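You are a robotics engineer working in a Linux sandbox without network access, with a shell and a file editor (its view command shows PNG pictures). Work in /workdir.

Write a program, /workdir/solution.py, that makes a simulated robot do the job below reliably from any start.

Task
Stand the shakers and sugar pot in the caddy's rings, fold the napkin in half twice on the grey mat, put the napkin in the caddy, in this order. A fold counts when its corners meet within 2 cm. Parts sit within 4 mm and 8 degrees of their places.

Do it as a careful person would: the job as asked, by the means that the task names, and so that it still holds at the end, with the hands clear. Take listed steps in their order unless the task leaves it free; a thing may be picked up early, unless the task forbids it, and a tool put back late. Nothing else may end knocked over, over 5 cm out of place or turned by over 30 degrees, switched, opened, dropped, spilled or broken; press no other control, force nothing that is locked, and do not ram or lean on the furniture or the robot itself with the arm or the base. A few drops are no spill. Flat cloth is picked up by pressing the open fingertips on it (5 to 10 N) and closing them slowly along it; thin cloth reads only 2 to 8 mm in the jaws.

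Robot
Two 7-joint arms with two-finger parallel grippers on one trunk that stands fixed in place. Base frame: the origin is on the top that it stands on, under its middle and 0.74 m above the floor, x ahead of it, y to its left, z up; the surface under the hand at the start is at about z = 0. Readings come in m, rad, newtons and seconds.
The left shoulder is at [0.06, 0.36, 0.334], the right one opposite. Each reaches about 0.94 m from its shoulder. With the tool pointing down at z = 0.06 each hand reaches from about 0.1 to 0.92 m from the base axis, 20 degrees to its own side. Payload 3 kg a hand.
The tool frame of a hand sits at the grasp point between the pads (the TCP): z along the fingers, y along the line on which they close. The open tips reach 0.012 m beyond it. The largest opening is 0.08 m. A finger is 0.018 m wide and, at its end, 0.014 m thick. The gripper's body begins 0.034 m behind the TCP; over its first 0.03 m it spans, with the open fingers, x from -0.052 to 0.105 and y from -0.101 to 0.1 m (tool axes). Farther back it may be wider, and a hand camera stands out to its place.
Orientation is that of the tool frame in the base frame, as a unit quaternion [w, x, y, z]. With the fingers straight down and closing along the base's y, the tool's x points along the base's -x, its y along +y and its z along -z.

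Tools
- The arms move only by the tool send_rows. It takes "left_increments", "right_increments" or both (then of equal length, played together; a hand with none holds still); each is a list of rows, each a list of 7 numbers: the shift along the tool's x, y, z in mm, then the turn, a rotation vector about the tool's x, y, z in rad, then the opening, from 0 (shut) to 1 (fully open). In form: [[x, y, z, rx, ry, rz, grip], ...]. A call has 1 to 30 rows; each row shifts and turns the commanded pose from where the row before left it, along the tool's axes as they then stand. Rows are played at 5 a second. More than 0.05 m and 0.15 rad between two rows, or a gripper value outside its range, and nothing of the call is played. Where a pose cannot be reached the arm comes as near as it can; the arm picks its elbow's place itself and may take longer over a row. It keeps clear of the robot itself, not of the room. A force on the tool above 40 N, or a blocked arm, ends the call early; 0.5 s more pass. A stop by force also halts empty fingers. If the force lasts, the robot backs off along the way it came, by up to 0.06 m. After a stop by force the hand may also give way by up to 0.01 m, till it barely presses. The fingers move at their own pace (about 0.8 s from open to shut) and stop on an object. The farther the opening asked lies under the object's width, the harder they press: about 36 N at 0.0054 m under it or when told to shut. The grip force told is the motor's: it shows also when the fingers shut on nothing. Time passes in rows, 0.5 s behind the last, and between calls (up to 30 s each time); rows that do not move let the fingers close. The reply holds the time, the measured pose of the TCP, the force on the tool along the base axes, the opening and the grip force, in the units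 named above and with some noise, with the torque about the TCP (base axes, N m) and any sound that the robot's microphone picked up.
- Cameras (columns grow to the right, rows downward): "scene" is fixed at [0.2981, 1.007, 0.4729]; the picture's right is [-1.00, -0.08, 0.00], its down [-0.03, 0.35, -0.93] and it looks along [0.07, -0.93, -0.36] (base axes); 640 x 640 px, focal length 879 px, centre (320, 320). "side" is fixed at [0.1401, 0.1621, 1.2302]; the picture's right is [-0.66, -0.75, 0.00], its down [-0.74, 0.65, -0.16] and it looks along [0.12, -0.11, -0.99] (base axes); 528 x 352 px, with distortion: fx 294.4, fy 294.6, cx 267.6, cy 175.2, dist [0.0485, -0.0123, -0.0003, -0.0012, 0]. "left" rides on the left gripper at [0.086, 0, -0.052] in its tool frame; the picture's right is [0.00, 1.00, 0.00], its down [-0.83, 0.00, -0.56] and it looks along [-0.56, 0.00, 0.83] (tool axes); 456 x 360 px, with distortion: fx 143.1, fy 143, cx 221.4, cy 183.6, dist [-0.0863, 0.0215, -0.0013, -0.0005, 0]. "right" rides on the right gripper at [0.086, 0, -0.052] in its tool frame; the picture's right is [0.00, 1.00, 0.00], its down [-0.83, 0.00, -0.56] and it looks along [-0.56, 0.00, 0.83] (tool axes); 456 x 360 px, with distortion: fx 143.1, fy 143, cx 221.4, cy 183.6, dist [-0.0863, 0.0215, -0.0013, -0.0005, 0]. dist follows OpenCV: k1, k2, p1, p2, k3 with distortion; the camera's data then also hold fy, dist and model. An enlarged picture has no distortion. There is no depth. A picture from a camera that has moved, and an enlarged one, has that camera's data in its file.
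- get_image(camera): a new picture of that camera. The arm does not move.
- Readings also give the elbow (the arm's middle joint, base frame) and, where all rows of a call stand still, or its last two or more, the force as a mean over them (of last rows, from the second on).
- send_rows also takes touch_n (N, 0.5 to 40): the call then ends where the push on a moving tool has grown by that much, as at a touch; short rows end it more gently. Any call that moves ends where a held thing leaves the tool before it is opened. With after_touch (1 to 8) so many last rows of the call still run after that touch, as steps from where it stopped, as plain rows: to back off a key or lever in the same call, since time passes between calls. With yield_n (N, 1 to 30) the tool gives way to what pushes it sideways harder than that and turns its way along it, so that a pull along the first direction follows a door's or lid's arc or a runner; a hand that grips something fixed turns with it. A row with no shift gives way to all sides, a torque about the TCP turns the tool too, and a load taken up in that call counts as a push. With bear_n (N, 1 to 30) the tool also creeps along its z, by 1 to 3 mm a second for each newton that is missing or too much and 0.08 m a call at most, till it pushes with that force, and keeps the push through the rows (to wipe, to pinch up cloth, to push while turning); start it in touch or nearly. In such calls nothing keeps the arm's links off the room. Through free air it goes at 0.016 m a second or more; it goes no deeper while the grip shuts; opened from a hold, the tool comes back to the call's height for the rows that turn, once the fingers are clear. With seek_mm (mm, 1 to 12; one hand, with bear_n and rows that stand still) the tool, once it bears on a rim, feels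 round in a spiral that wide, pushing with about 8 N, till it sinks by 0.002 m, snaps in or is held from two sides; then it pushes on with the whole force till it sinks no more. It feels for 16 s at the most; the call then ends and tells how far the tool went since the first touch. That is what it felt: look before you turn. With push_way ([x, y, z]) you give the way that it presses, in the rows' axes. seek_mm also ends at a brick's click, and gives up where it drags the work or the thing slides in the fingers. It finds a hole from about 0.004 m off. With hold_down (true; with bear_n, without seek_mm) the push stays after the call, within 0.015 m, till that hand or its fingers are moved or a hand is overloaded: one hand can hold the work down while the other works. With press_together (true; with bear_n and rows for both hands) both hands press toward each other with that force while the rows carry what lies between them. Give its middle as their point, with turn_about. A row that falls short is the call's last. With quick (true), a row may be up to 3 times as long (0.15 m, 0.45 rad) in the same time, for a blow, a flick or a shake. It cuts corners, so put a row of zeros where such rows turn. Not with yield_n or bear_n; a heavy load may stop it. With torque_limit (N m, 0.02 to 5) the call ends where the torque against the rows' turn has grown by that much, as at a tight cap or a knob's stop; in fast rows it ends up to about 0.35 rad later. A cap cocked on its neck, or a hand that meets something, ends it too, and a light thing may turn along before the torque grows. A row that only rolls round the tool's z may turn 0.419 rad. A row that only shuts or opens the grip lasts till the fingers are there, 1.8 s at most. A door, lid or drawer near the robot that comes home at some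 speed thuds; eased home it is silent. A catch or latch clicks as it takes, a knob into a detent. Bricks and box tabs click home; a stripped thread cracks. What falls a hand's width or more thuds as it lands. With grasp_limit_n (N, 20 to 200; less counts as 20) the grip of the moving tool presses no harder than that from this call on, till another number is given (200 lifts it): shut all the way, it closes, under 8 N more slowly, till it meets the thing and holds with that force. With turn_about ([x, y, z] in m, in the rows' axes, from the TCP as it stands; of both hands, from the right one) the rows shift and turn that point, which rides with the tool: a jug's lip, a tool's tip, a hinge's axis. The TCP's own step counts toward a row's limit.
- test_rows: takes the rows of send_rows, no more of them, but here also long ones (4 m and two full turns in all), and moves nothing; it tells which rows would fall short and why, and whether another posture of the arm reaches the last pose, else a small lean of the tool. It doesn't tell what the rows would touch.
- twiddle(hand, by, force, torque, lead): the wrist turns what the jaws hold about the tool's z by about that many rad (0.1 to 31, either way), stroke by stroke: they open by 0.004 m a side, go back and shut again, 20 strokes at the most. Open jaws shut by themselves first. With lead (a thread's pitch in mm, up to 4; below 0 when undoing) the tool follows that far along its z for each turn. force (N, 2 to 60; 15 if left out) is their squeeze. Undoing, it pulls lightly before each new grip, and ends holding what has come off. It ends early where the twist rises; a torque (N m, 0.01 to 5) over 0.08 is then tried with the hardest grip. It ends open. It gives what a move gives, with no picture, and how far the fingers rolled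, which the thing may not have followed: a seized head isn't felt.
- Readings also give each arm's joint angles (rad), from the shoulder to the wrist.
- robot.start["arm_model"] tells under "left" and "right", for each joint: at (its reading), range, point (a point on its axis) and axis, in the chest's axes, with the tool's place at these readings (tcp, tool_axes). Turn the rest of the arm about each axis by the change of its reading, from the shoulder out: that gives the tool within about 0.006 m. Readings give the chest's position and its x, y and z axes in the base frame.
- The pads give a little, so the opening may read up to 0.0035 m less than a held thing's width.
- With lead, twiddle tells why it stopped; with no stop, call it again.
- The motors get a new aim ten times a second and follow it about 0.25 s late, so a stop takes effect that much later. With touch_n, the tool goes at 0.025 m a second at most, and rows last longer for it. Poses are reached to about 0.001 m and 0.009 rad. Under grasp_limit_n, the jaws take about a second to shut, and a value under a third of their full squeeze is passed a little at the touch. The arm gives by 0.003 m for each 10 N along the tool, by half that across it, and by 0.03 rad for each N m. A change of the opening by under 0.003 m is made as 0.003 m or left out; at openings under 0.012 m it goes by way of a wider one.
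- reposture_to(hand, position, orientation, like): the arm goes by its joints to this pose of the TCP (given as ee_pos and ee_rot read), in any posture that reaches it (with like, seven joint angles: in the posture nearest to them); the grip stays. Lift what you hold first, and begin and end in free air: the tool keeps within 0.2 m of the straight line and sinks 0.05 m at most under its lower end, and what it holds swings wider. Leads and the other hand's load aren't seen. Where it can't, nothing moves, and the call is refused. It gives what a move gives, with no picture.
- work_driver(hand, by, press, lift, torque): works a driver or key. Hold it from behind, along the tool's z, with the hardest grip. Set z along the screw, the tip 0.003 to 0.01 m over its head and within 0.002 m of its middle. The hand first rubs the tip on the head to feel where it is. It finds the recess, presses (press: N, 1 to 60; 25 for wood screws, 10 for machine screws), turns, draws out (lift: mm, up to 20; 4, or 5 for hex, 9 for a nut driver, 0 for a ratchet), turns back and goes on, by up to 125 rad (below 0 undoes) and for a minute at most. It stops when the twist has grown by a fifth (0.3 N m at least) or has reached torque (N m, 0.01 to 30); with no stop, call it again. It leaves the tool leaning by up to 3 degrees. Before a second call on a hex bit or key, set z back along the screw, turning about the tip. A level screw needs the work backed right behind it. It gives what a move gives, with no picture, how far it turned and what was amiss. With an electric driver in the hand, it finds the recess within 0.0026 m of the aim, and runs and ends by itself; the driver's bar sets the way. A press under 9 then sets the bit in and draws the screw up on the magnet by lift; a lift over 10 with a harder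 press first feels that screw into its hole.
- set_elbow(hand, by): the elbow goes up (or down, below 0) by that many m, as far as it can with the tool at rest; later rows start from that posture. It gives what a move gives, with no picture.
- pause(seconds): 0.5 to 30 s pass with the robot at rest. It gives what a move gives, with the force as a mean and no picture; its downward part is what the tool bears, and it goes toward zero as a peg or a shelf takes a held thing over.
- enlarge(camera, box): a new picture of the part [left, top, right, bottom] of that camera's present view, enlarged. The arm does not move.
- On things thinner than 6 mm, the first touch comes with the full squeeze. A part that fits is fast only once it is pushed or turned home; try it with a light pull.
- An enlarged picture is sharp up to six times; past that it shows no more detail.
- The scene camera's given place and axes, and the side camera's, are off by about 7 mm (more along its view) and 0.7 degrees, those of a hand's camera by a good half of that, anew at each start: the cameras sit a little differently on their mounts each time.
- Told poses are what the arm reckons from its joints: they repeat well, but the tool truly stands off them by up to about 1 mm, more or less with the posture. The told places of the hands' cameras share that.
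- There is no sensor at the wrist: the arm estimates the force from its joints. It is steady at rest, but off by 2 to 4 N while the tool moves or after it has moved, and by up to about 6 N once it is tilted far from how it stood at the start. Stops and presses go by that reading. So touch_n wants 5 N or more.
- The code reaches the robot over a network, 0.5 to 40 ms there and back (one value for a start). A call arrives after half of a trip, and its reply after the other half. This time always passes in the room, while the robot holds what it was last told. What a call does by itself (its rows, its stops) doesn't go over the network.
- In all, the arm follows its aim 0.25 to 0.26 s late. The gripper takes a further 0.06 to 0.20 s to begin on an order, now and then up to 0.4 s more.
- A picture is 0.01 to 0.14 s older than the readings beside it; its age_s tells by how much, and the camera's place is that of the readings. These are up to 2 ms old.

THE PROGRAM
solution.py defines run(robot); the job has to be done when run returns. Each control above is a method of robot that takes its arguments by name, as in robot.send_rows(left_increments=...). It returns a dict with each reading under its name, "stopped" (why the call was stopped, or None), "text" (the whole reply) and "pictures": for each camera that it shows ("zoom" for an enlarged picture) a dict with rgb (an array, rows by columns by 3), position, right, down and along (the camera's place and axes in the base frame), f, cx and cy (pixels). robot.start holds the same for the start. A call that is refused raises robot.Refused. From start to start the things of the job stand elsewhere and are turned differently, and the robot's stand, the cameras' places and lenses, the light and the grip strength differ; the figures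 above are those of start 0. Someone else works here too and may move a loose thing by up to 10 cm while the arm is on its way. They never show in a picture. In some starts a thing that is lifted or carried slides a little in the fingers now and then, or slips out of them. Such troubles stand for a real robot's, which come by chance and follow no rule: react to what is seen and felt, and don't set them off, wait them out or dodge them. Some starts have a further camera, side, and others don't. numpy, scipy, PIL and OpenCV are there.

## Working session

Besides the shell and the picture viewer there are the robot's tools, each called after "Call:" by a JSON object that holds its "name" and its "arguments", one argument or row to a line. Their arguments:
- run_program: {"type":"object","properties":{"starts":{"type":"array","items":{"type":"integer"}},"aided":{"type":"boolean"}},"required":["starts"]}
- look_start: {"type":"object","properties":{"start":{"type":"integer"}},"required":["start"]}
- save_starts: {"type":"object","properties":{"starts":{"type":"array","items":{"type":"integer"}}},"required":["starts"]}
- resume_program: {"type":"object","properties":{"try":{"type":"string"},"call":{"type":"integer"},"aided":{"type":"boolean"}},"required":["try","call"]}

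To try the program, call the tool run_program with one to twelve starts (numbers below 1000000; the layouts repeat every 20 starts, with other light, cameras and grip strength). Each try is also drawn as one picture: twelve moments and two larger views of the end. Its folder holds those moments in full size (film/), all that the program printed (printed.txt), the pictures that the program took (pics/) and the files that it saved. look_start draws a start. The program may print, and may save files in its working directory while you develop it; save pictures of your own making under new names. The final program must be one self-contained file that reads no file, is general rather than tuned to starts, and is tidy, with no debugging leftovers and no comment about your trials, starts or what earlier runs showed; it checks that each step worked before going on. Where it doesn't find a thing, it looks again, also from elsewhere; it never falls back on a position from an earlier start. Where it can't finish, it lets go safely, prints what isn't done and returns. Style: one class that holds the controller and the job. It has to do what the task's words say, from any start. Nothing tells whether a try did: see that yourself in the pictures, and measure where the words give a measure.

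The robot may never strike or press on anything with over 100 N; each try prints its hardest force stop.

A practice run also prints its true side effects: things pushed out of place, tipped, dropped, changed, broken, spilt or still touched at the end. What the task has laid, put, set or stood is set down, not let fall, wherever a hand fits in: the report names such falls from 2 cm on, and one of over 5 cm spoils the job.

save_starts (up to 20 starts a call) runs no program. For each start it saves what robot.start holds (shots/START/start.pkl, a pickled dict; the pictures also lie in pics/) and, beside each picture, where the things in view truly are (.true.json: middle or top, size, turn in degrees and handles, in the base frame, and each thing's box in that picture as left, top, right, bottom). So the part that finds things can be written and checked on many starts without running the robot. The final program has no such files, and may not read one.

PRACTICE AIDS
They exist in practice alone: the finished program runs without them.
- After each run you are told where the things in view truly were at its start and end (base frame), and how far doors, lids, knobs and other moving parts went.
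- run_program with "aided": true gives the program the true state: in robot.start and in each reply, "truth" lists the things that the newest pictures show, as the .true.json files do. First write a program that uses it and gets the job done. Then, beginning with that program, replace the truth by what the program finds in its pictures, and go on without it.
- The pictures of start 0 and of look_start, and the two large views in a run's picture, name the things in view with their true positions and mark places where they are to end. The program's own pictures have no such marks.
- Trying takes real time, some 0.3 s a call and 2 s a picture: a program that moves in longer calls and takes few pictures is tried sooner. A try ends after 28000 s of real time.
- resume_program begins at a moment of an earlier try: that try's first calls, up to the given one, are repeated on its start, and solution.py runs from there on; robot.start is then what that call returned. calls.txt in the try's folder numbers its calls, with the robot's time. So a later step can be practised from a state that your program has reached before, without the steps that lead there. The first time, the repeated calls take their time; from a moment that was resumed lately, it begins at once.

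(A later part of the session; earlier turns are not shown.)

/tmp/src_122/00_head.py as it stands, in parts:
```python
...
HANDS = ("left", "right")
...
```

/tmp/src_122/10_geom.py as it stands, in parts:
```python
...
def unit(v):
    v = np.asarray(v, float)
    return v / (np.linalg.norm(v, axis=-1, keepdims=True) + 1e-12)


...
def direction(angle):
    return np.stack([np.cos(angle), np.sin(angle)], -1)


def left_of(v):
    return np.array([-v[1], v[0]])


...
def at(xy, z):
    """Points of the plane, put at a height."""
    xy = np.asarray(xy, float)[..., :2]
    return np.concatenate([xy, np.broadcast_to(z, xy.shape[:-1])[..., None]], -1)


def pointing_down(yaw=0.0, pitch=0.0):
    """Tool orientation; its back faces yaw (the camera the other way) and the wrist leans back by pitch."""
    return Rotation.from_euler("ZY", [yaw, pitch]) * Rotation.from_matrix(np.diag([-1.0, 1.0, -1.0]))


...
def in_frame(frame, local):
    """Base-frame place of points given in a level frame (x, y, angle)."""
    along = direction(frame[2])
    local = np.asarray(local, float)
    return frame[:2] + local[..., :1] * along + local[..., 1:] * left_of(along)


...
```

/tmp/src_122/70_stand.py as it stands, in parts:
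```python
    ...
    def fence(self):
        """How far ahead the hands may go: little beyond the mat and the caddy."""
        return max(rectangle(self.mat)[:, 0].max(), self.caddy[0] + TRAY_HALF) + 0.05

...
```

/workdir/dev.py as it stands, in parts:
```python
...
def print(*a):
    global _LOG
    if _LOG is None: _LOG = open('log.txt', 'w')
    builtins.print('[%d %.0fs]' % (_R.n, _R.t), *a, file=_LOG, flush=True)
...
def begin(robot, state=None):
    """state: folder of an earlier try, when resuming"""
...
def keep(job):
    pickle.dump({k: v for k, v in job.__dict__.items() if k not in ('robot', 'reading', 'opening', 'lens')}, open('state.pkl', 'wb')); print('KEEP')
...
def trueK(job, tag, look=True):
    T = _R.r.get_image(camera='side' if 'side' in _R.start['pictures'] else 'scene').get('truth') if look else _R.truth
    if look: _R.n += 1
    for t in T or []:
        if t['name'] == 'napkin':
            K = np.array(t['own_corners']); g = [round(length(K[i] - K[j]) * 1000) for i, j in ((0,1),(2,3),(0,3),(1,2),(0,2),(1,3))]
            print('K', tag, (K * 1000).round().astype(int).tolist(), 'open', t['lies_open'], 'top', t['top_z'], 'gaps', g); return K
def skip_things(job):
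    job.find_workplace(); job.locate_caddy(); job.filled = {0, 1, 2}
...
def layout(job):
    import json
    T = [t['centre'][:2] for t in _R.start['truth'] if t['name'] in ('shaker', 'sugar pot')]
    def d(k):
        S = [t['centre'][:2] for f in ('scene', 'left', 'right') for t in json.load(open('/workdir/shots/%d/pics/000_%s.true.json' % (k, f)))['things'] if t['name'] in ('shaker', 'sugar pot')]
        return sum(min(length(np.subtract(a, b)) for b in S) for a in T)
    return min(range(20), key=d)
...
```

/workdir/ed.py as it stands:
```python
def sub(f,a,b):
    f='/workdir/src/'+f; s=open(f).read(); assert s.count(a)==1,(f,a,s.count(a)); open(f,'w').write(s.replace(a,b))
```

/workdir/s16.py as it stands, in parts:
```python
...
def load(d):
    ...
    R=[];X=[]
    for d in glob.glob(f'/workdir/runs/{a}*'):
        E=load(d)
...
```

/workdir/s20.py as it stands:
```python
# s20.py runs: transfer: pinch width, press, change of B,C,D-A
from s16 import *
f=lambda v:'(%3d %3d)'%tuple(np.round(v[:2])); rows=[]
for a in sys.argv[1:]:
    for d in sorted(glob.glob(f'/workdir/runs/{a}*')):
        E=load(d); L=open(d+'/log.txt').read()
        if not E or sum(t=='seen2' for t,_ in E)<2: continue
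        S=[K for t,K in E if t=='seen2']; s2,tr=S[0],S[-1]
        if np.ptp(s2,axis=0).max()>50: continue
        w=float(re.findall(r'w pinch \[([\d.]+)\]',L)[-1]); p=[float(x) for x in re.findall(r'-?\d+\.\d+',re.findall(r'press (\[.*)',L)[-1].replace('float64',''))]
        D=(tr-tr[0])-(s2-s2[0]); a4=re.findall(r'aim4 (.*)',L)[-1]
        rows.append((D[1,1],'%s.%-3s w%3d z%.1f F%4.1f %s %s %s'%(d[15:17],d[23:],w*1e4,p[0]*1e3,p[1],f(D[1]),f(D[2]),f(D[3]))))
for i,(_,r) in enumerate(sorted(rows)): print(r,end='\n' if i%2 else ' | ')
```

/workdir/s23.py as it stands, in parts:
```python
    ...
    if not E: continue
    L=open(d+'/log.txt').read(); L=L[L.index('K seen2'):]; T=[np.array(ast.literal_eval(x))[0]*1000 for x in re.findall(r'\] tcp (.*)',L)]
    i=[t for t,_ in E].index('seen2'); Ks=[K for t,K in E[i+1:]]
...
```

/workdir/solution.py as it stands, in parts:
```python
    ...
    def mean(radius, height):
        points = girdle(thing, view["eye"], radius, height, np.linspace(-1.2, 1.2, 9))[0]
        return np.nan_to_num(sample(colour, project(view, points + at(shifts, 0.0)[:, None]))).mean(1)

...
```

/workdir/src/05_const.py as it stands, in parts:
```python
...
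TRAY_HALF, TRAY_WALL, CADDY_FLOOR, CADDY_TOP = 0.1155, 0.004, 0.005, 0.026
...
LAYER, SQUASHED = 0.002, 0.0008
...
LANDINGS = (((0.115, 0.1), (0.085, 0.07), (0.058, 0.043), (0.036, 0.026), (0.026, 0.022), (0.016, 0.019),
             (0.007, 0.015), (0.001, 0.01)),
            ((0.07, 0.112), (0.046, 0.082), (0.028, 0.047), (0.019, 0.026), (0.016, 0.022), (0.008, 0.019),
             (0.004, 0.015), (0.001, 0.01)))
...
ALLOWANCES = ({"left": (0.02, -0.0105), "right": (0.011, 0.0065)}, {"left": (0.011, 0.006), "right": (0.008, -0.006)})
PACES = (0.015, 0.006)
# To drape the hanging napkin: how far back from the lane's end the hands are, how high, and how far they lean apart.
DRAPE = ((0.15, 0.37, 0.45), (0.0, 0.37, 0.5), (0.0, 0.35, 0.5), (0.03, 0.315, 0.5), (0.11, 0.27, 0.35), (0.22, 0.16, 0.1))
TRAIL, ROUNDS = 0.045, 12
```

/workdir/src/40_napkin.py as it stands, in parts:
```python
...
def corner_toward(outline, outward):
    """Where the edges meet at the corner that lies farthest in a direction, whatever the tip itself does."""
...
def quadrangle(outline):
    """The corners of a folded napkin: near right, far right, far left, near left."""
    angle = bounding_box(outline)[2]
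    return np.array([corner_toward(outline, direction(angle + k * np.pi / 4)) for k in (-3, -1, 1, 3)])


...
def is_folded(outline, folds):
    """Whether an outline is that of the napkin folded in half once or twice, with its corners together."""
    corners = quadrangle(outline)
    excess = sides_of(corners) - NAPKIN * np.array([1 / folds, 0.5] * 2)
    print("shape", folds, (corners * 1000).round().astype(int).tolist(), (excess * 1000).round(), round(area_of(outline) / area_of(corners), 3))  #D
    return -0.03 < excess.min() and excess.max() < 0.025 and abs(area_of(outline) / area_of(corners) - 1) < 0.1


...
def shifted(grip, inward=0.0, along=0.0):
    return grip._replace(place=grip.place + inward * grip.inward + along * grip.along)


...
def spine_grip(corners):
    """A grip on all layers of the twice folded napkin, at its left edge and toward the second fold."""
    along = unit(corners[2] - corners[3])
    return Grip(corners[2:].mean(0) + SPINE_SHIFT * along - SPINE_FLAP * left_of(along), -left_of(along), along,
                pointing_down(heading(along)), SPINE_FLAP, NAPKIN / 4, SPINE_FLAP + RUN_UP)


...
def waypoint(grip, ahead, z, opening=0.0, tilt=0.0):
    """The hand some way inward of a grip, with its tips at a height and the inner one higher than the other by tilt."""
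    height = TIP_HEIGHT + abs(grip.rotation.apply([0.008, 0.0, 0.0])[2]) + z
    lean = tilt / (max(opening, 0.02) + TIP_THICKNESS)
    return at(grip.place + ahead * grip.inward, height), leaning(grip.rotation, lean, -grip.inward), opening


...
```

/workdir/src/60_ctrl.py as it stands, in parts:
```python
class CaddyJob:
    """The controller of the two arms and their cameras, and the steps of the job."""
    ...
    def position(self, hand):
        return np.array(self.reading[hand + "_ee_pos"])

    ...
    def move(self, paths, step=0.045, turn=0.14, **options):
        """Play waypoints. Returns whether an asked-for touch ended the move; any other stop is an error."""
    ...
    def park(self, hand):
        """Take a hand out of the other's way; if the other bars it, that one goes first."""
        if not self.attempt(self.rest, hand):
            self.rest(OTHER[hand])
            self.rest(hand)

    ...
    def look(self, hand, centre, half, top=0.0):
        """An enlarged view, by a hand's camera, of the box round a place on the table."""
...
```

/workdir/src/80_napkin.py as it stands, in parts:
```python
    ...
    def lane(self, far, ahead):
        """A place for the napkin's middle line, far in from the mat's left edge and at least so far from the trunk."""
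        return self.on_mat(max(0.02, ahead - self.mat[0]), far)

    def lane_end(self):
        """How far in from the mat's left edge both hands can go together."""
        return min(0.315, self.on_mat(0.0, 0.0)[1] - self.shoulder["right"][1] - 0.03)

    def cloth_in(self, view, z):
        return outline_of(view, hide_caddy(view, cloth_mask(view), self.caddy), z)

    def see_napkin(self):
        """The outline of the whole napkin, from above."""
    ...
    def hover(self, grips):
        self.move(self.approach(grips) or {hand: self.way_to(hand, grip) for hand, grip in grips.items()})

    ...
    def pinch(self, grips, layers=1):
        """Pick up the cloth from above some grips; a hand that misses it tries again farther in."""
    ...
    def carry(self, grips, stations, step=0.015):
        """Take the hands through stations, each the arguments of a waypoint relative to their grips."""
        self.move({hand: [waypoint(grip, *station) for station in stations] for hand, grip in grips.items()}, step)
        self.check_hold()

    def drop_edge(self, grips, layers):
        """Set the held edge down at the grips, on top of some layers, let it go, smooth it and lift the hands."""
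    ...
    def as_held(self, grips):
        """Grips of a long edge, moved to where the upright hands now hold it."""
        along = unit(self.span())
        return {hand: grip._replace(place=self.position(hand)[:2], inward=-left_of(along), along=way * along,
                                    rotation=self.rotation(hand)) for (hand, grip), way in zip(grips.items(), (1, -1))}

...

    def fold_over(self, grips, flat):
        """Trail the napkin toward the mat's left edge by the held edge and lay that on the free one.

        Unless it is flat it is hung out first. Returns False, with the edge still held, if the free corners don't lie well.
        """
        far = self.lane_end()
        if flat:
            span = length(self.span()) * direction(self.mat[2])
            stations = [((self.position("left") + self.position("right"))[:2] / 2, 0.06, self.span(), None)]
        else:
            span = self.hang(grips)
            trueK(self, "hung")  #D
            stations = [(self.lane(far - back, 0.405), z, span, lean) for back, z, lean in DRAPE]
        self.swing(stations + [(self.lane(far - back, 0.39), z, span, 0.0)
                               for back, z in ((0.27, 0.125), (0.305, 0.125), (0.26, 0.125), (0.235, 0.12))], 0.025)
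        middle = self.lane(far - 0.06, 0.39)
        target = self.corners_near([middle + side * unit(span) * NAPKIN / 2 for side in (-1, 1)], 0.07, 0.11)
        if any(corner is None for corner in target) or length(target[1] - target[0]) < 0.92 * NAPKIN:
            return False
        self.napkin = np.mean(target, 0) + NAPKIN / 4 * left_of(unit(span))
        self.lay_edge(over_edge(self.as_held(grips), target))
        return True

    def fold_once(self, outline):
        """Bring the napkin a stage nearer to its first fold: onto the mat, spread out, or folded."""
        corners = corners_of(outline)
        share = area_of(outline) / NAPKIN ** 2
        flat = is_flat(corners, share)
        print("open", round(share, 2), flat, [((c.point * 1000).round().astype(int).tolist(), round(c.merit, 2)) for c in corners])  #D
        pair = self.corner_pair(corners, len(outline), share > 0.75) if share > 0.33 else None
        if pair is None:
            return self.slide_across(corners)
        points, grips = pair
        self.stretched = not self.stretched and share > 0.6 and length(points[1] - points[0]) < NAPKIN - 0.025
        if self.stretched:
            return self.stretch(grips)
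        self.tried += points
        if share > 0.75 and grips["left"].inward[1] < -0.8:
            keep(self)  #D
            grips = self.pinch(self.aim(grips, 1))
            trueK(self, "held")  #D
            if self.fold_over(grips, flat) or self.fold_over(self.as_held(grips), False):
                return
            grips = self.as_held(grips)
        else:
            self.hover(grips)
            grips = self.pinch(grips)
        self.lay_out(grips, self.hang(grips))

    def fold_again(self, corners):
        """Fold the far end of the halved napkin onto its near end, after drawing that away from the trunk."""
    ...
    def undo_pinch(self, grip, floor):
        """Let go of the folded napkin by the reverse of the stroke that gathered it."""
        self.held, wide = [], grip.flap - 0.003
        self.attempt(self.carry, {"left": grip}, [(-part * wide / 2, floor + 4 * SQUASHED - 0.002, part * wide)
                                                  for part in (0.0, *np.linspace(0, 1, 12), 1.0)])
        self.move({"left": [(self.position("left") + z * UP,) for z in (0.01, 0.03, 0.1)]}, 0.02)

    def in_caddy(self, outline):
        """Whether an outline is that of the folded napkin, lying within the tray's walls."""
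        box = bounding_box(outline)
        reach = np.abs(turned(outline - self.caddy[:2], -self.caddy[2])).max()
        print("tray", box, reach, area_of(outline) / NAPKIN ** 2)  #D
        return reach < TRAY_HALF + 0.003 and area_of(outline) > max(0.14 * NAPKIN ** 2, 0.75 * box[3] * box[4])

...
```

View /workdir/v/m.png

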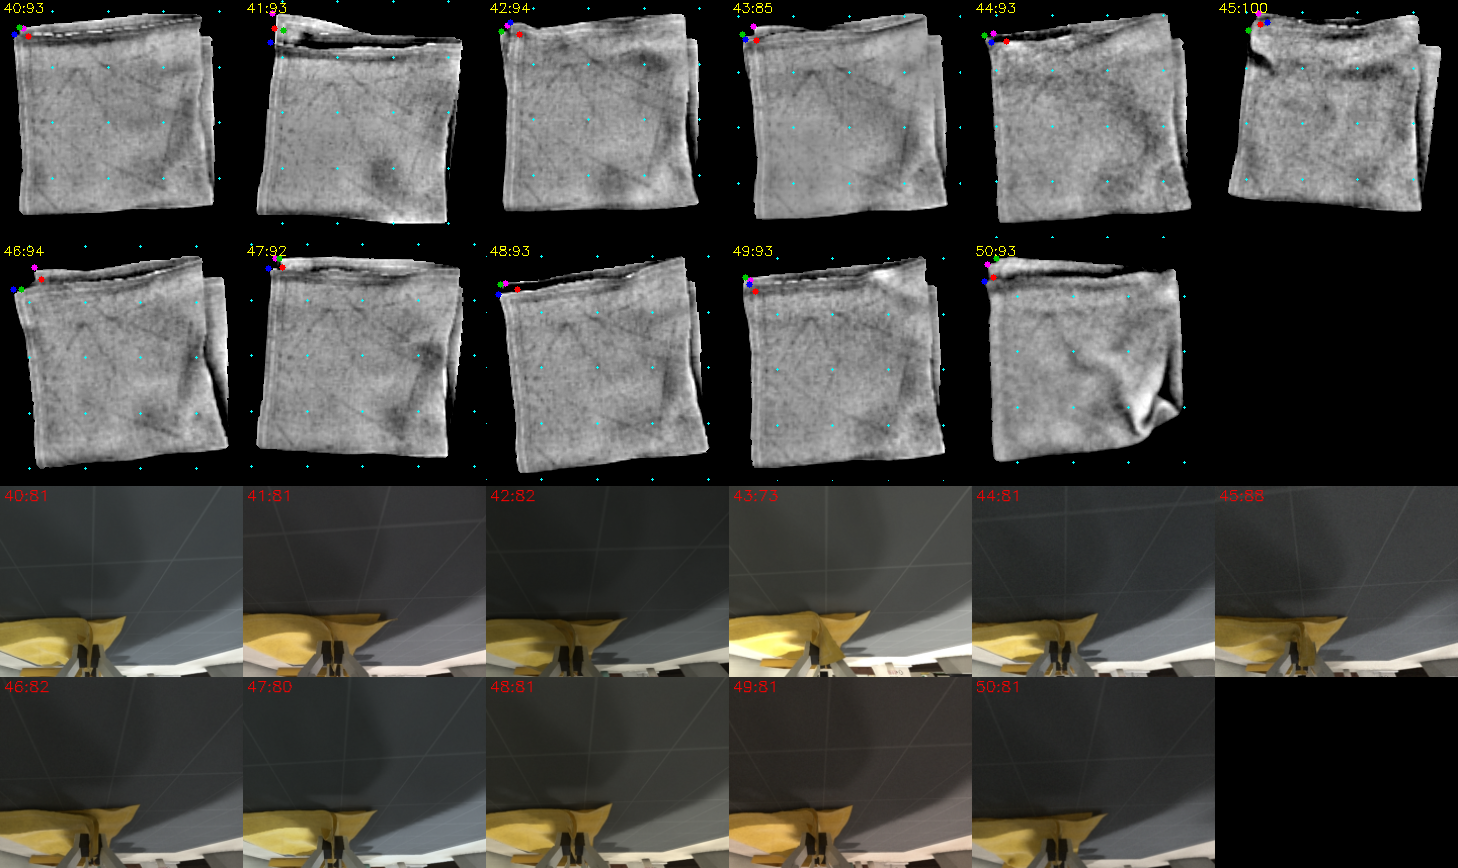

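```bash
cd /workdir; python3 - <<'EOF'
from ed import sub
sub('80_napkin.py','''    def fold_over(self, grips, flat):
        """Trail the napkin toward the mat's left edge by the held edge and lay that on the free one.

        Unless it is flat it is hung out first. Returns False, with the edge still held, if the free corners don't lie well.
        """
        far = self.lane_end()
        if flat:
''','''    def fold_over(self, grips, drift):
        """Trail the napkin toward the mat's left edge by the held edge and lay that on the free one.

        With a drift it is hung out first, and comes down so far sideways, which unrolls a corner that is tucked under.
        Returns False, with the edge still held, if the free corners don't lie well.
        """
        far = self.lane_end()
        if drift is None:
''')
sub('80_napkin.py','''            stations = [(self.lane(far - back, 0.405), z, span, lean) for back, z, lean in DRAPE]
''','''            drift = min(drift, self.fence() - 0.655)
            stations = [(self.lane(far - back, 0.405) + part * drift * unit(span), z, span, lean)
                        for back, z, lean, part in DRAPE]
''')
sub('80_napkin.py','''            if self.fold_over(grips, flat) or self.fold_over(self.as_held(grips), False):
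                return
''','''            if any(self.fold_over(self.as_held(grips) if retry else grips, drift)
                   for retry, drift in enumerate((None if flat else 0.0, 0.06))):
                return
''')
sub('05_const.py','''how high, and how far they lean apart.
DRAPE = ((0.15, 0.37, 0.45), (0.0, 0.37, 0.5), (0.0, 0.35, 0.5), (0.03, 0.315, 0.5), (0.11, 0.27, 0.35), (0.22, 0.16, 0.1))''','''how high, how far they lean apart,
# and what part of a sideways drift is still to come.
DRAPE = ((0.15, 0.37, 0.45, 0.5), (0.0, 0.37, 0.5, 1.0), (0.0, 0.35, 0.5, 1.0), (0.03, 0.315, 0.5, 1.0),
         (0.11, 0.27, 0.35, 0.2), (0.22, 0.16, 0.1, 0.0))''')
EOF
cat > e.py <<'EOF'
def until(job, folds):
    for _ in range(7):
        job.last = o = job.see_napkin()
        if job.folds == folds: keep(job); return
        if job.folds: is_folded(o, 1); job.fold_again(quadrangle(o))
        else: job.fold_once(o)
_lay = CaddyJob.lay_edge
def lay_edge(self, grips):
        if not self.folds: return _lay(self, grips)
        print("w at", *[(shifted(g, g.flap, -g.margin).place * 1000).round() for g in grips.values()])
        r = grips['right']; corner = shifted(r, r.flap, -r.margin).place
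        grips = {hand: shifted(grip, *ALLOWANCES[1][hand]) for hand, grip in grips.items()}
        S = [(-short, LAYER * 4 + z) for short, z in LANDINGS[1]]
        def see():
            o = self.cloth_in(self.look('right', corner, 0.07), 0.005); trueK(self, 'ld', False)
            c = corner_toward(o, r.inward - r.along); tip = o[np.argmax(o @ (r.inward - r.along))]; print('w cor', (c*1000).round(), (tip*1000).round()); return c
        for part in (S[:1], S[1:2], S[2:3], S[3:5]):
            self.carry(grips, part, 0.01); c = see()
        for _ in range(2):
            s = (c - corner) @ r.inward
            if not 0.004 < s < 0.03: break
            grips = {h: shifted(g, s) for h, g in grips.items()}; corner = corner + s * r.inward; print('CHASE', s)
            self.carry(grips, S[4:5], 0.006); c = see()
        self.carry(grips, S[5:], 0.006)
        self.folds += 1
        self.drop_edge(grips, 4)
CaddyJob.lay_edge = lay_edge
def put_in_caddy(self, corners, V):
        self.park("right")
        self.hover({"left": spine_grip(corners)})
        print("aim4", 0)
        grip = self.pinch({"left": spine_grip(corners)}, 4)["left"]
        self.look("left", grip.place, 0.09)
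        trueK(self, "held", False)
        end = grip._replace(place=in_frame(self.caddy, (0.016, 0.098 - grip.flap)),
                            inward=-left_of(direction(self.caddy[2])), rotation=pointing_down(self.caddy[2]))
        before = waypoint(end, 0.241, TRAIL)
        way = [waypoint(grip, -0.01, 0.025), (at((grip.place + before[0][:2]) / 2, TRAIL),), before]
        self.move({"left": way}, 0.012); trueK(self, "st")
        for part in ((((0.17,.075),(0.1,.075)),((0.06,.075),),((0.03,.055),(0.003,.025))), (((0.17,.105),(0.125,.105)),((0.085,.105),),((0.05,.08),(0.025,.052),(0.003,.025))))[V]:
            self.carry({"left": end}, part, 0.012); trueK(self, "st"); print('tcp', [self.position(h).tolist() for h in HANDS])
        self.napkin = self.caddy[:2]
        self.carry({"left": end}, ((0.0, 0.012), (0.0, CADDY_FLOOR + 0.004)), 0.007)
        trueK(self, "laid")
        self.undo_pinch(end, CADDY_FLOOR)
@guarded
def run(robot):
    job = begin(robot); V = layout(job) % 2; print('VAR', V)
    skip_things(job); until(job, 2); is_folded(job.last, 2); put_in_caddy(job, quadrangle(job.last), V); job.in_caddy(job.see_napkin())
EOF
sh mk.sh
```

```text
(no output)
```

Call:
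{"name": "run_program", "arguments": {
  "starts": [40,41,42,43,44,45,46,47,48,49,50,51],
  "aided": true
}}

```text
start 40: the program ran to its end; ended at 233 s after 122 calls; force stops 0; side effects: none; picture: runs/137_start40/film.png
truly, at the start (base frame, m): shaker middle [0.137, 0.21, 0.037], turned 102.0 degrees; shaker middle [0.464, 0.287, 0.037], turned 108.0 degrees; sugar pot middle [0.249, 0.316, 0.037], turned 91.0 degrees; napkin middle [0.276, 0.108, 0.014], its own corners [[0.219, 0.187, 0.001], [0.19, 0.031, 0.001], [0.351, 0.022, 0.001], [0.353, 0.205, 0.001]], 30% lying open; grey mat top [0.4, -0.285, 0.0], turned 90.0 degrees; caddy top [0.575, 0.125, 0.005], turned 90.0 degrees; caddy middle [0.544, 0.125, 0.013], turned 90.0 degrees
truly, at the end (base frame, m): shaker middle [0.137, 0.21, 0.037], turned 102.0 degrees; shaker middle [0.464, 0.287, 0.037], turned 108.0 degrees; sugar pot middle [0.249, 0.316, 0.037], turned 91.0 degrees; napkin middle [0.572, 0.124, 0.01], its own corners [[0.492, 0.041, 0.006], [0.506, 0.043, 0.006], [0.504, 0.032, 0.016], [0.493, 0.037, 0.007]], 26% lying open; grey mat top [0.4, -0.285, 0.0], turned 90.0 degrees; caddy top [0.575, 0.125, 0.005], turned 90.0 degrees; caddy middle [0.544, 0.125, 0.013], turned 90.0 degrees

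start 41: the program ran to its end; ended at 238 s after 122 calls; force stops 0; side effects: none; picture: runs/137_start41/film.png
truly, at the start (base frame, m): shaker middle [0.232, 0.28, 0.037], turned 112.0 degrees; shaker middle [0.421, 0.312, 0.037], turned 122.0 degrees; sugar pot middle [0.34, 0.346, 0.037], turned 117.0 degrees; napkin middle [0.276, 0.108, 0.014], its own corners [[0.219, 0.187, 0.001], [0.19, 0.031, 0.001], [0.351, 0.022, 0.001], [0.353, 0.205, 0.001]], 30% lying open; grey mat top [0.4, -0.285, 0.0], turned 90.0 degrees; caddy top [0.575, 0.125, 0.005], turned 90.0 degrees; caddy middle [0.544, 0.125, 0.013], turned 90.0 degrees
truly, at the end (base frame, m): shaker middle [0.232, 0.28, 0.037], turned 112.0 degrees; shaker middle [0.421, 0.312, 0.037], turned 122.0 degrees; sugar pot middle [0.34, 0.346, 0.037], turned 117.0 degrees; napkin middle [0.568, 0.121, 0.013], its own corners [[0.472, 0.061, 0.006], [0.487, 0.057, 0.006], [0.474, 0.057, 0.01], [0.473, 0.055, 0.006]], 22% lying open; grey mat top [0.4, -0.285, 0.0], turned 90.0 degrees; caddy top [0.575, 0.125, 0.005], turned 90.0 degrees; caddy middle [0.544, 0.125, 0.013], turned 90.0 degrees

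start 42: the program ran to its end; ended at 234 s after 121 calls; force stops 0; side effects: none; picture: runs/137_start42/film.png
truly, at the start (base frame, m): shaker middle [0.093, 0.122, 0.037], turned 121.0 degrees; shaker middle [0.362, 0.236, 0.037], turned 91.0 degrees; sugar pot middle [0.284, 0.255, 0.037], turned 125.0 degrees; napkin middle [0.276, 0.108, 0.014], its own corners [[0.219, 0.187, 0.001], [0.19, 0.031, 0.001], [0.351, 0.022, 0.001], [0.353, 0.205, 0.001]], 30% lying open; grey mat top [0.4, -0.285, 0.0], turned 90.0 degrees; caddy top [0.575, 0.125, 0.005], turned 90.0 degrees; caddy middle [0.544, 0.125, 0.013], turned 90.0 degrees
truly, at the end (base frame, m): shaker middle [0.093, 0.122, 0.037], turned 121.0 degrees; shaker middle [0.362, 0.236, 0.037], turned 91.0 degrees; sugar pot middle [0.284, 0.255, 0.037], turned 125.0 degrees; napkin middle [0.57, 0.112, 0.01], its own corners [[0.492, 0.025, 0.007], [0.503, 0.024, 0.006], [0.503, 0.029, 0.019], [0.496, 0.024, 0.008]], 26% lying open; grey mat top [0.4, -0.285, 0.0], turned 90.0 degrees; caddy top [0.575, 0.125, 0.005], turned 90.0 degrees; caddy middle [0.544, 0.125, 0.013], turned 90.0 degrees

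start 43: the program ran to its end; ended at 244 s after 128 calls; force stops 0; side effects: none; picture: runs/137_start43/film.png
truly, at the start (base frame, m): shaker middle [0.132, 0.166, 0.037], turned 78.0 degrees; shaker middle [0.346, 0.255, 0.037], turned 122.0 degrees; sugar pot middle [0.369, 0.358, 0.037], turned 122.0 degrees; napkin middle [0.276, 0.108, 0.014], its own corners [[0.219, 0.187, 0.001], [0.19, 0.031, 0.001], [0.351, 0.022, 0.001], [0.353, 0.205, 0.001]], 30% lying open; grey mat top [0.4, -0.285, 0.0], turned 90.0 degrees; caddy top [0.575, 0.125, 0.005], turned 90.0 degrees; caddy middle [0.544, 0.125, 0.013], turned 90.0 degrees
truly, at the end (base frame, m): shaker middle [0.132, 0.166, 0.037], turned 78.0 degrees; shaker middle [0.346, 0.255, 0.037], turned 122.0 degrees; sugar pot middle [0.369, 0.358, 0.037], turned 122.0 degrees; napkin middle [0.576, 0.113, 0.01], its own corners [[0.51, 0.018, 0.006], [0.524, 0.015, 0.006], [0.519, 0.018, 0.014], [0.513, 0.018, 0.007]], 24% lying open; grey mat top [0.4, -0.285, 0.0], turned 90.0 degrees; caddy top [0.575, 0.125, 0.005], turned 90.0 degrees; caddy middle [0.544, 0.125, 0.013], turned 90.0 degrees

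start 44: the program ran to its end; ended at 231 s after 121 calls; force stops 0; side effects: none; picture: runs/137_start44/film.png
truly, at the start (base frame, m): shaker middle [0.144, 0.21, 0.037], turned 123.0 degrees; shaker middle [0.272, 0.238, 0.037], turned 83.0 degrees; sugar pot middle [0.324, 0.335, 0.037], turned 128.0 degrees; napkin middle [0.276, 0.108, 0.014], its own corners [[0.219, 0.187, 0.001], [0.19, 0.031, 0.001], [0.351, 0.022, 0.001], [0.353, 0.205, 0.001]], 30% lying open; grey mat top [0.4, -0.285, 0.0], turned 90.0 degrees; caddy top [0.575, 0.125, 0.005], turned 90.0 degrees; caddy middle [0.544, 0.125, 0.013], turned 90.0 degrees
truly, at the end (base frame, m): shaker middle [0.144, 0.21, 0.037], turned 123.0 degrees; shaker middle [0.272, 0.238, 0.037], turned 83.0 degrees; sugar pot middle [0.324, 0.335, 0.037], turned 128.0 degrees; napkin middle [0.571, 0.134, 0.011], its own corners [[0.485, 0.058, 0.006], [0.498, 0.054, 0.006], [0.487, 0.054, 0.014], [0.482, 0.059, 0.006]], 25% lying open; grey mat top [0.4, -0.285, 0.0], turned 90.0 degrees; caddy top [0.575, 0.125, 0.005], turned 90.0 degrees; caddy middle [0.544, 0.125, 0.013], turned 90.0 degrees

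start 45: the program ran to its end; ended at 235 s after 123 calls; force stops 1, the hardest at 40 N; side effects: none; picture: runs/137_start45/film.png
truly, at the start (base frame, m): shaker middle [0.239, 0.242, 0.037], turned 112.0 degrees; shaker middle [0.349, 0.246, 0.037], turned 105.0 degrees; sugar pot middle [0.331, 0.344, 0.037], turned 70.0 degrees; napkin middle [0.276, 0.108, 0.014], its own corners [[0.219, 0.187, 0.001], [0.19, 0.031, 0.001], [0.351, 0.022, 0.001], [0.353, 0.205, 0.001]], 30% lying open; grey mat top [0.4, -0.285, 0.0], turned 90.0 degrees; caddy top [0.575, 0.125, 0.005], turned 90.0 degrees; caddy middle [0.544, 0.125, 0.013], turned 90.0 degrees
truly, at the end (base frame, m): shaker middle [0.239, 0.242, 0.037], turned 112.0 degrees; shaker middle [0.349, 0.246, 0.037], turned 105.0 degrees; sugar pot middle [0.331, 0.344, 0.037], turned 70.0 degrees; napkin middle [0.576, 0.117, 0.01], its own corners [[0.495, 0.027, 0.006], [0.512, 0.022, 0.006], [0.523, 0.034, 0.023], [0.498, 0.033, 0.016]], 26% lying open; grey mat top [0.4, -0.285, 0.0], turned 90.0 degrees; caddy top [0.575, 0.125, 0.005], turned 90.0 degrees; caddy middle [0.544, 0.125, 0.013], turned 90.0 degrees

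start 46: the program ran to its end; ended at 233 s after 121 calls; force stops 0; side effects: none; picture: runs/137_start46/film.png
truly, at the start (base frame, m): shaker middle [0.125, 0.162, 0.037], turned 93.0 degrees; shaker middle [0.314, 0.233, 0.037], turned 103.0 degrees; sugar pot middle [0.402, 0.348, 0.037], turned 111.0 degrees; napkin middle [0.276, 0.108, 0.014], its own corners [[0.219, 0.187, 0.001], [0.19, 0.031, 0.001], [0.351, 0.022, 0.001], [0.353, 0.205, 0.001]], 30% lying open; grey mat top [0.4, -0.285, 0.0], turned 90.0 degrees; caddy top [0.575, 0.125, 0.005], turned 90.0 degrees; caddy middle [0.544, 0.125, 0.013], turned 90.0 degrees
truly, at the end (base frame, m): shaker middle [0.125, 0.162, 0.037], turned 93.0 degrees; shaker middle [0.314, 0.233, 0.037], turned 103.0 degrees; sugar pot middle [0.402, 0.348, 0.037], turned 111.0 degrees; napkin middle [0.572, 0.129, 0.011], its own corners [[0.494, 0.041, 0.006], [0.505, 0.045, 0.006], [0.496, 0.047, 0.013], [0.493, 0.048, 0.006]], 24% lying open; grey mat top [0.4, -0.285, 0.0], turned 90.0 degrees; caddy top [0.575, 0.125, 0.005], turned 90.0 degrees; caddy middle [0.544, 0.125, 0.013], turned 90.0 degrees

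start 47: the program ran to its end; ended at 222 s after 120 calls; force stops 0; side effects: none; picture: runs/137_start47/film.png
truly, at the start (base frame, m): shaker middle [0.125, 0.198, 0.037], turned 65.0 degrees; shaker middle [0.417, 0.291, 0.037], turned 123.0 degrees; sugar pot middle [0.284, 0.267, 0.037], turned 100.0 degrees; napkin middle [0.276, 0.108, 0.014], its own corners [[0.219, 0.187, 0.001], [0.19, 0.031, 0.001], [0.351, 0.022, 0.001], [0.353, 0.205, 0.001]], 30% lying open; grey mat top [0.4, -0.285, 0.0], turned 90.0 degrees; caddy top [0.575, 0.125, 0.005], turned 90.0 degrees; caddy middle [0.544, 0.125, 0.013], turned 90.0 degrees
truly, at the end (base frame, m): shaker middle [0.125, 0.198, 0.037], turned 65.0 degrees; shaker middle [0.417, 0.291, 0.037], turned 123.0 degrees; sugar pot middle [0.284, 0.267, 0.037], turned 100.0 degrees; napkin middle [0.58, 0.123, 0.012], its own corners [[0.515, 0.028, 0.013], [0.528, 0.027, 0.006], [0.493, 0.053, 0.007], [0.488, 0.043, 0.006]], 24% lying open; grey mat top [0.4, -0.285, 0.0], turned 90.0 degrees; caddy top [0.575, 0.125, 0.005], turned 90.0 degrees; caddy middle [0.544, 0.125, 0.013], turned 90.0 degrees

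start 48: the program ran to its end; ended at 231 s after 124 calls; force stops 0; side effects: none; picture: runs/137_start48/film.png
truly, at the start (base frame, m): shaker middle [0.129, 0.158, 0.037], turned 82.0 degrees; shaker middle [0.293, 0.255, 0.037], turned 126.0 degrees; sugar pot middle [0.411, 0.356, 0.037], turned 107.0 degrees; napkin middle [0.276, 0.108, 0.014], its own corners [[0.219, 0.187, 0.001], [0.19, 0.031, 0.001], [0.351, 0.022, 0.001], [0.353, 0.205, 0.001]], 30% lying open; grey mat top [0.4, -0.285, 0.0], turned 90.0 degrees; caddy top [0.575, 0.125, 0.005], turned 90.0 degrees; caddy middle [0.544, 0.125, 0.013], turned 90.0 degrees
truly, at the end (base frame, m): shaker middle [0.129, 0.158, 0.037], turned 82.0 degrees; shaker middle [0.293, 0.255, 0.037], turned 126.0 degrees; sugar pot middle [0.411, 0.356, 0.037], turned 107.0 degrees; napkin middle [0.571, 0.128, 0.01], its own corners [[0.492, 0.043, 0.006], [0.504, 0.045, 0.006], [0.503, 0.04, 0.018], [0.49, 0.042, 0.006]], 24% lying open; grey mat top [0.4, -0.285, 0.0], turned 90.0 degrees; caddy top [0.575, 0.125, 0.005], turned 90.0 degrees; caddy middle [0.544, 0.125, 0.013], turned 90.0 degrees

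start 49: the program ran to its end; ended at 219 s after 115 calls; force stops 0; side effects: none; picture: runs/137_start49/film.png
truly, at the start (base frame, m): shaker middle [0.17, 0.244, 0.037], turned 77.0 degrees; shaker middle [0.234, 0.257, 0.037], turned 87.0 degrees; sugar pot middle [0.266, 0.326, 0.037], turned 115.0 degrees; napkin middle [0.276, 0.108, 0.014], its own corners [[0.219, 0.187, 0.001], [0.19, 0.031, 0.001], [0.351, 0.022, 0.001], [0.353, 0.205, 0.001]], 30% lying open; grey mat top [0.4, -0.285, 0.0], turned 90.0 degrees; caddy top [0.575, 0.125, 0.005], turned 90.0 degrees; caddy middle [0.544, 0.125, 0.013], turned 90.0 degrees
truly, at the end (base frame, m): shaker middle [0.17, 0.244, 0.037], turned 77.0 degrees; shaker middle [0.234, 0.257, 0.037], turned 87.0 degrees; sugar pot middle [0.266, 0.326, 0.037], turned 115.0 degrees; napkin middle [0.57, 0.126, 0.012], its own corners [[0.49, 0.039, 0.006], [0.505, 0.041, 0.006], [0.497, 0.045, 0.018], [0.491, 0.035, 0.006]], 24% lying open; grey mat top [0.4, -0.285, 0.0], turned 90.0 degrees; caddy top [0.575, 0.125, 0.005], turned 90.0 degrees; caddy middle [0.544, 0.125, 0.013], turned 90.0 degrees

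start 50: the program ran to its end; ended at 231 s after 123 calls; force stops 0; side effects: none; picture: runs/137_start50/film.png
truly, at the start (base frame, m): shaker middle [0.123, 0.161, 0.037], turned 78.0 degrees; shaker middle [0.362, 0.247, 0.037], turned 99.0 degrees; sugar pot middle [0.377, 0.341, 0.037], turned 104.0 degrees; napkin middle [0.276, 0.108, 0.014], its own corners [[0.219, 0.187, 0.001], [0.19, 0.031, 0.001], [0.351, 0.022, 0.001], [0.353, 0.205, 0.001]], 30% lying open; grey mat top [0.4, -0.285, 0.0], turned 90.0 degrees; caddy top [0.575, 0.125, 0.005], turned 90.0 degrees; caddy middle [0.544, 0.125, 0.013], turned 90.0 degrees
truly, at the end (base frame, m): shaker middle [0.123, 0.161, 0.037], turned 78.0 degrees; shaker middle [0.362, 0.247, 0.037], turned 99.0 degrees; sugar pot middle [0.377, 0.341, 0.037], turned 104.0 degrees; napkin middle [0.58, 0.124, 0.012], its own corners [[0.505, 0.034, 0.007], [0.521, 0.039, 0.006], [0.501, 0.047, 0.012], [0.493, 0.046, 0.006]], 25% lying open; grey mat top [0.4, -0.285, 0.0], turned 90.0 degrees; caddy top [0.575, 0.125, 0.005], turned 90.0 degrees; caddy middle [0.544, 0.125, 0.013], turned 90.0 degrees

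start 51: the program ran to its end; ended at 317 s after 162 calls; force stops 0; side effects: none; picture: runs/137_start51/film.png
truly, at the start (base frame, m): shaker middle [0.244, 0.311, 0.037], turned 69.0 degrees; shaker middle [0.311, 0.247, 0.037], turned 105.0 degrees; sugar pot middle [0.321, 0.332, 0.037], turned 118.0 degrees; napkin middle [0.276, 0.108, 0.014], its own corners [[0.219, 0.187, 0.001], [0.19, 0.031, 0.001], [0.351, 0.022, 0.001], [0.353, 0.205, 0.001]], 30% lying open; grey mat top [0.4, -0.285, 0.0], turned 90.0 degrees; caddy top [0.575, 0.125, 0.005], turned 90.0 degrees; caddy middle [0.544, 0.125, 0.013], turned 90.0 degrees
truly, at the end (base frame, m): shaker middle [0.244, 0.311, 0.037], turned 69.0 degrees; shaker middle [0.311, 0.247, 0.037], turned 105.0 degrees; sugar pot middle [0.321, 0.332, 0.037], turned 118.0 degrees; napkin middle [0.574, 0.132, 0.012], its own corners [[0.507, 0.043, 0.006], [0.505, 0.063, 0.006], [0.509, 0.046, 0.007], [0.488, 0.053, 0.017]], 24% lying open; grey mat top [0.4, -0.285, 0.0], turned 90.0 degrees; caddy top [0.575, 0.125, 0.005], turned 90.0 degrees; caddy middle [0.544, 0.125, 0.013], turned 90.0 degrees
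```

```bash
cd /workdir; python3 s12.py 137; python3 s20.py 137; cat > s24.py <<'EOF'
# s24.py runs: slide of A along the fold-2 landing
from s16 import *
for d in sorted(glob.glob(f'/workdir/runs/{sys.argv[1]}*')):
    E=load(d)
    if not E: continue
    L=open(d+'/log.txt').read(); m=[K for t,K in E if t=='mid'][0]; s2=[K for t,K in E if t=='seen2'][0]
    print(d[23:],[int(K[0,0]-m[0,0]) for t,K in E if t in('ld','laid')][:-1],'chase',[round(float(x)*1e3) for x in re.findall(r'CHASE (.*)',L)], 'cor-B',[(np.array([float(a),float(b)])-K[1,:2]).astype(int).tolist() for (a,b),K in zip(re.findall(r'w cor \[ *(\S+) +(\S+)\]',L),[K for t,K in E if t=='ld'])][2:], 'D-A',(s2[3]-s2[0])[:2],'C-A',(s2[2]-s2[0])[:2])
EOF
python3 s24.py 137; grep "free\|K mid\|K hung" runs/137_start51/log.txt | cut -c1-110;  grep -c "K hung" runs/137_*/log.txt | tr '\n' ' '; grep -h "STOP" runs/137_*/log.txt
```

```text
40 0: n3 F1 13,18 |(-13 -3 0)(-14 -6 0)(-3 -7 10) 15 w31 |(-14 -2 0)(-13 -6 1)(-2 -11 10) 18
41 1: n3 F1 13,12 |(-11 -5 0)(-10 -6 1)(-6 -3 12) 13 w28 |(-15 4 0)(-14 -2 0)(-13 0 4) 15
42 0: n3 F1 12,14 |(-9 -8 0)(-6 -10 1)(4 -10 15) 19 w25 |(-11 1 1)(-7 0 2)(0 5 13) 16
43 1: n3 F1 15,11 |(-8 -12 1)(-4 -14 4)(5 -15 12) 19 w28 |(-14 3 0)(-11 3 1)(-5 3 8) 14
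44 0: n3 F1 11,13 |(-6 -9 1)(-9 -6 1)(2 -9 14) 17 w28 |(-13 4 0)(-16 5 0)(-11 0 8) 16
45 1: n3 F1 12,14 |(-12 -8 0)(-9 -9 11)(8 -11 15) 25 w23 T |(-17 5 0)(-14 11 10)(11 12 17) 33 T1  stopped in row 4 (left hand): the force on the tool passed 
46 0: n3 F1 11,15 |(-7 -10 1)(-1 -12 1)(6 -12 9) 16 w47 |(-11 -4 0)(-12 3 0)(-9 2 7) 12
47 1: n2 F1 14,10 |(-8 -10 0)(-28 -13 4)(-18 -3 13) 31 w28 |(-13 1 7)(-40 16 0)(-35 26 1) 43
48 0: n3 F1 11,14 |(-9 -5 0)(-9 -8 1)(3 -14 13) 19 w36 |(-12 -2 0)(-14 -3 0)(-1 -5 12) 17
49 1: n2 F1 15,17 |(-11 -10 0)(-9 -17 0)(2 -8 15) 20 w32 |(-15 -2 0)(-14 -6 0)(-8 4 12) 16
50 0: n3 F1 14,11 |(-14 -9 0)(-22 -2 2)(-12 -4 6) 22 w28 |(-16 -5 1)(-28 7 0)(-20 8 6) 28
51 1: n4 F1 11,28 |(-3 13 1)(12 -5 0)(-8 -4 17) 26 w34 |(-2 20 0)(2 3 1)(-19 10 11) 24
37.40  w 31 z14.4 F 9.9 ( -1   1) (  1   0) (  1  -4) | 37.48  w 36 z14.4 F10.6 ( -3   3) ( -5   5) ( -4   9)
37.50  w 28 z14.3 F 9.6 ( -2   4) ( -6   9) ( -8  12) | 37.46  w 47 z13.8 F 8.3 ( -4   6) (-11  15) (-15  14)
37.51  w 34 z14.4 F 8.8 (  1   7) (-10   8) (-11  14) | 37.49  w 32 z13.5 F 4.6 ( -4   8) ( -5  11) (-10  12)
37.41  w 28 z14.3 F 9.0 ( -4   9) ( -4   4) ( -7   3) | 37.42  w 25 z14.5 F10.0 ( -2   9) ( -1  10) ( -4  15)
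37.47  w 28 z14.2 F 9.1 ( -5  11) (-12  29) (-17  29) | 37.44  w 28 z14.4 F 7.7 ( -7  13) ( -7  11) (-13   9)
37.45  w 23 z15.7 F10.5 ( -5  13) ( -5  20) (  3  23) | 37.43  w 28 z14.5 F 6.5 ( -6  15) ( -7  17) (-10  18)
40 [-1, -1, -1, -1, -5] chase [] cor-B [[1, 3], [49, -9]] D-A [-3 -7] C-A [-14  -6]
41 [0, 0, 0, 0, 0] chase [] cor-B [[-1, 1], [0, 2]] D-A [-6 -3] C-A [-10  -6]
42 [-2, -2, -2, -2, -4] chase [] cor-B [[0, 3], [0, -2]] D-A [  4 -10] C-A [ -6 -10]
43 [0, 0, 0, 0, 0] chase [] cor-B [[2, 13], [3, 8]] D-A [  5 -15] C-A [ -4 -14]
44 [0, 0, 0, 0, 0] chase [] cor-B [[2, 0], [0, 1]] D-A [ 2 -9] C-A [-9 -6]
45 [-4, -4, -4, -4, -4, -7] chase [5] cor-B [[-1, 2], [-1, 1], [1, 1]] D-A [  8 -11] C-A [-9 -9]
46 [-2, -2, -2, -2, -2] chase [] cor-B [[1, 3], [3, -1]] D-A [  6 -12] C-A [ -1 -12]
47 [0, 0, 0, 0, -8] chase [] cor-B [[-2, 5], [-3, 7]] D-A [-18  -3] C-A [-28 -13]
48 [-3, -3, -3, -3, -3, -6] chase [4] cor-B [[0, 0], [-1, 0], [-1, 0]] D-A [  3 -14] C-A [-9 -8]
49 [-3, -3, -3, -3, -3] chase [] cor-B [[2, 3], [2, 0]] D-A [ 2 -8] C-A [ -9 -17]
50 [-14, -14, -14, -14, -15, -12] chase [15] cor-B [[1, 12], [2, 6], [1, 4]] D-A [-12  -4] C-A [-22  -2]
51 [0, 0, 0, 0, -4] chase [] cor-B [[0, -20], [4, -14]] D-A [-8 -4] C-A [12 -5]
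[47 84s] K hung [[251, -30, 355], [275, -57, 52], [558, -27, 45], [585, -20, 367]] open 0.08 top 0.372 gaps [3
[50 93s] w free left [ 251. -270.] [(array([ 264., -268.]), np.float64(0.9))]
[51 93s] w free right [ 586. -270.] [(array([ 563., -279.]), np.float64(0.63))]
[51 93s] K mid [[251, -85, 110], [266, -273, 1], [541, -266, 1], [583, -77, 116]] open 0.58 top 0.121 gaps [21
[54 97s] K hung [[250, -32, 354], [275, -57, 50], [549, -29, 47], [585, -19, 367]] open 0.07 top 0.371 gaps [3
[57 105s] w free left [ 251. -270.] [(array([ 265., -273.]), np.float64(0.91))]
[58 105s] w free right [ 586. -270.] [(array([ 573., -281.]), np.float64(0.39))]
[58 105s] K mid [[252, -84, 109], [268, -279, 1], [570, -274, 1], [584, -80, 115]] open 0.6 top 0.121 gaps [22
[88 170s] K hung [[244, -59, 48], [266, -18, 348], [562, -26, 366], [573, -40, 47]] open 0.07 top 0.371 gaps [
[91 179s] w free left [ 251. -270.] [(array([ 240., -286.]), np.float64(0.9))]
[92 179s] w free right [ 586. -270.] [(array([ 569., -285.]), np.float64(0.98))]
[92 179s] K mid [[239, -282, 10], [262, -74, 110], [560, -87, 118], [572, -286, 6]] open 0.61 top 0.122 gaps [
[118 238s] K mid [[418, -283, 9], [417, -272, 8], [556, -282, 114], [566, -270, 115]] open 0.28 top 0.138 gaps
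runs/137_start40/log.txt:1 runs/137_start41/log.txt:1 runs/137_start42/log.txt:1 runs/137_start43/log.txt:2 runs/137_start44/log.txt:1 runs/137_start45/log.txt:1 runs/137_start46/log.txt:1 runs/137_start47/log.txt:2 runs/137_start48/log.txt:1 runs/137_start49/log.txt:1 runs/137_start50/log.txt:1 runs/137_start51/log.txt:3 [119 225s] STOP [([-0.0, -0.0, 3.0], [0.591, 0.176, 0.02], 0.0109, [-0.14, 0.67, 0.43, 2.11, -0.58, 0.47, 0.73])]
```

```bash
cd /workdir; tail -12 runs/132_start20/solution.py | grep -n "SHIFT\|VAR"; tail -12 runs/133_start20/solution.py | grep "SHIFT\|VAR"; cat > s25.py <<'EOF'
# s25.py runs: transfer in polar form about the pinch: whole turn (deg), tangential and radial change of B,C,D against A (mm)
from s16 import *
G={}
for a in sys.argv[1:]:
    for d in sorted(glob.glob(f'/workdir/runs/{a}*')):
        E=load(d); L=open(d+'/log.txt').read()
        if not E or sum(t=='seen2' for t,_ in E)<2: continue
        H=[K for t,K in E if t=='held'][-1]; K=[K for t,K in E if t=='laid'][-1]
        if np.ptp(H,axis=0).max()>50: continue
        T=np.array(ast.literal_eval(re.findall(r'\] tcp (.*)',L[:L.rindex('K held')])[-1]))[0,:2]*1000
        P=H[:,:2]-T; u=P.mean(0)/np.linalg.norm(P.mean(0)); t=np.array([-u[1],u[0]])
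        D=((K-K[0])-(H-H[0]))[1:,:2]; v=re.findall(r'VAR (.*)',L)
        G.setdefault(a+' '+(v[0][-1] if v else ''),[]).append(np.r_[-P.mean(0),D@t,D@u])
for k,R in G.items(): R=np.array(R); print(k,len(R),'pinch-corner',R[:,:2].mean(0).round(),'tang',R[:,2:5].mean(0).round(),R[:,2:5].std(0).round(),'rad',R[:,5:].mean(0).round(),R[:,5:].std(0).round())
EOF
python3 s25.py 119 121 122 123 124 125 126 131 132 133 135 136 137
```

```text
6:    global SPINE_SHIFT, RAISING, LANDINGS
7:    job = begin(robot); k = layout(job); print('VAR', k % 2, k // 2 % 2)
8:    SPINE_SHIFT = (0.012, -0.003)[k // 2 % 2]
    global SPINE_SHIFT, RAISING, LANDINGS
    job = begin(robot); k = layout(job); print('VAR', k % 2, k // 2 % 2)
    SPINE_SHIFT = (0.025, 0.038)[k // 2 % 2]
119 ) 11 pinch-corner [ 54. 132.] tang [ 0. 39. 19.] [1. 6. 6.] rad [ -0. -20. -16.] [1. 2. 6.]
121  10 pinch-corner [ 60. 131.] tang [-2. -4. -2.] [2. 3. 5.] rad [-4. -5. -5.] [3. 3. 3.]
122 ) 11 pinch-corner [ 90. 125.] tang [-1. 35. 17.] [1. 6. 3.] rad [  0. -32. -27.] [1. 6. 6.]
124  10 pinch-corner [ 89. 130.] tang [-2. -2. -1.] [1. 3. 4.] rad [-1. -2. -4.] [2. 2. 4.]
125  6 pinch-corner [ 99. 125.] tang [ -4.  -7. -10.] [2. 5. 6.] rad [-1. -2. -3.] [1. 1. 1.]
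126 4 6 pinch-corner [ 95. 127.] tang [ -9. -13. -14.] [7. 8. 8.] rad [ -9.  -8. -10.] [5. 5. 5.]
126 3 4 pinch-corner [ 94. 125.] tang [-20. -25. -29.] [ 9. 10. 14.] rad [-11.  -9. -15.] [ 8. 10. 12.]
131  12 pinch-corner [100. 124.] tang [ -7. -10. -12.] [3. 5. 5.] rad [-4. -4. -5.] [3. 4. 4.]
132 0 6 pinch-corner [ 88. 127.] tang [ -9. -13. -18.] [4. 5. 7.] rad [-6. -9. -8.] [2. 4. 4.]
132 1 6 pinch-corner [ 67. 126.] tang [ -8.  -7. -10.] [2. 2. 3.] rad [-7. -7. -8.] [4. 3. 5.]
133 0 6 pinch-corner [ 94. 129.] tang [-4. -5. -7.] [4. 6. 6.] rad [-4. -4. -6.] [4. 4. 9.]
133 1 6 pinch-corner [112. 123.] tang [-2. -3. -4.] [3. 4. 6.] rad [-1. -0. -2.] [4. 5. 9.]
135  10 pinch-corner [ 99. 126.] tang [ -6.  -8. -10.] [5. 5. 6.] rad [-4. -4. -5.] [2. 2. 3.]
136  11 pinch-corner [101. 123.] tang [ -8. -12. -16.] [ 8.  8. 14.] rad [-2. -3. -5.] [5. 6. 6.]
137 0 6 pinch-corner [108. 118.] tang [ -5.  -9. -12.] [3. 5. 7.] rad [-2. -3. -3.] [2. 3. 4.]
137 1 6 pinch-corner [ 91. 129.] tang [ -9. -15. -18.] [4. 6. 6.] rad [ -6.  -9. -10.] [2. 6. 8.]
```

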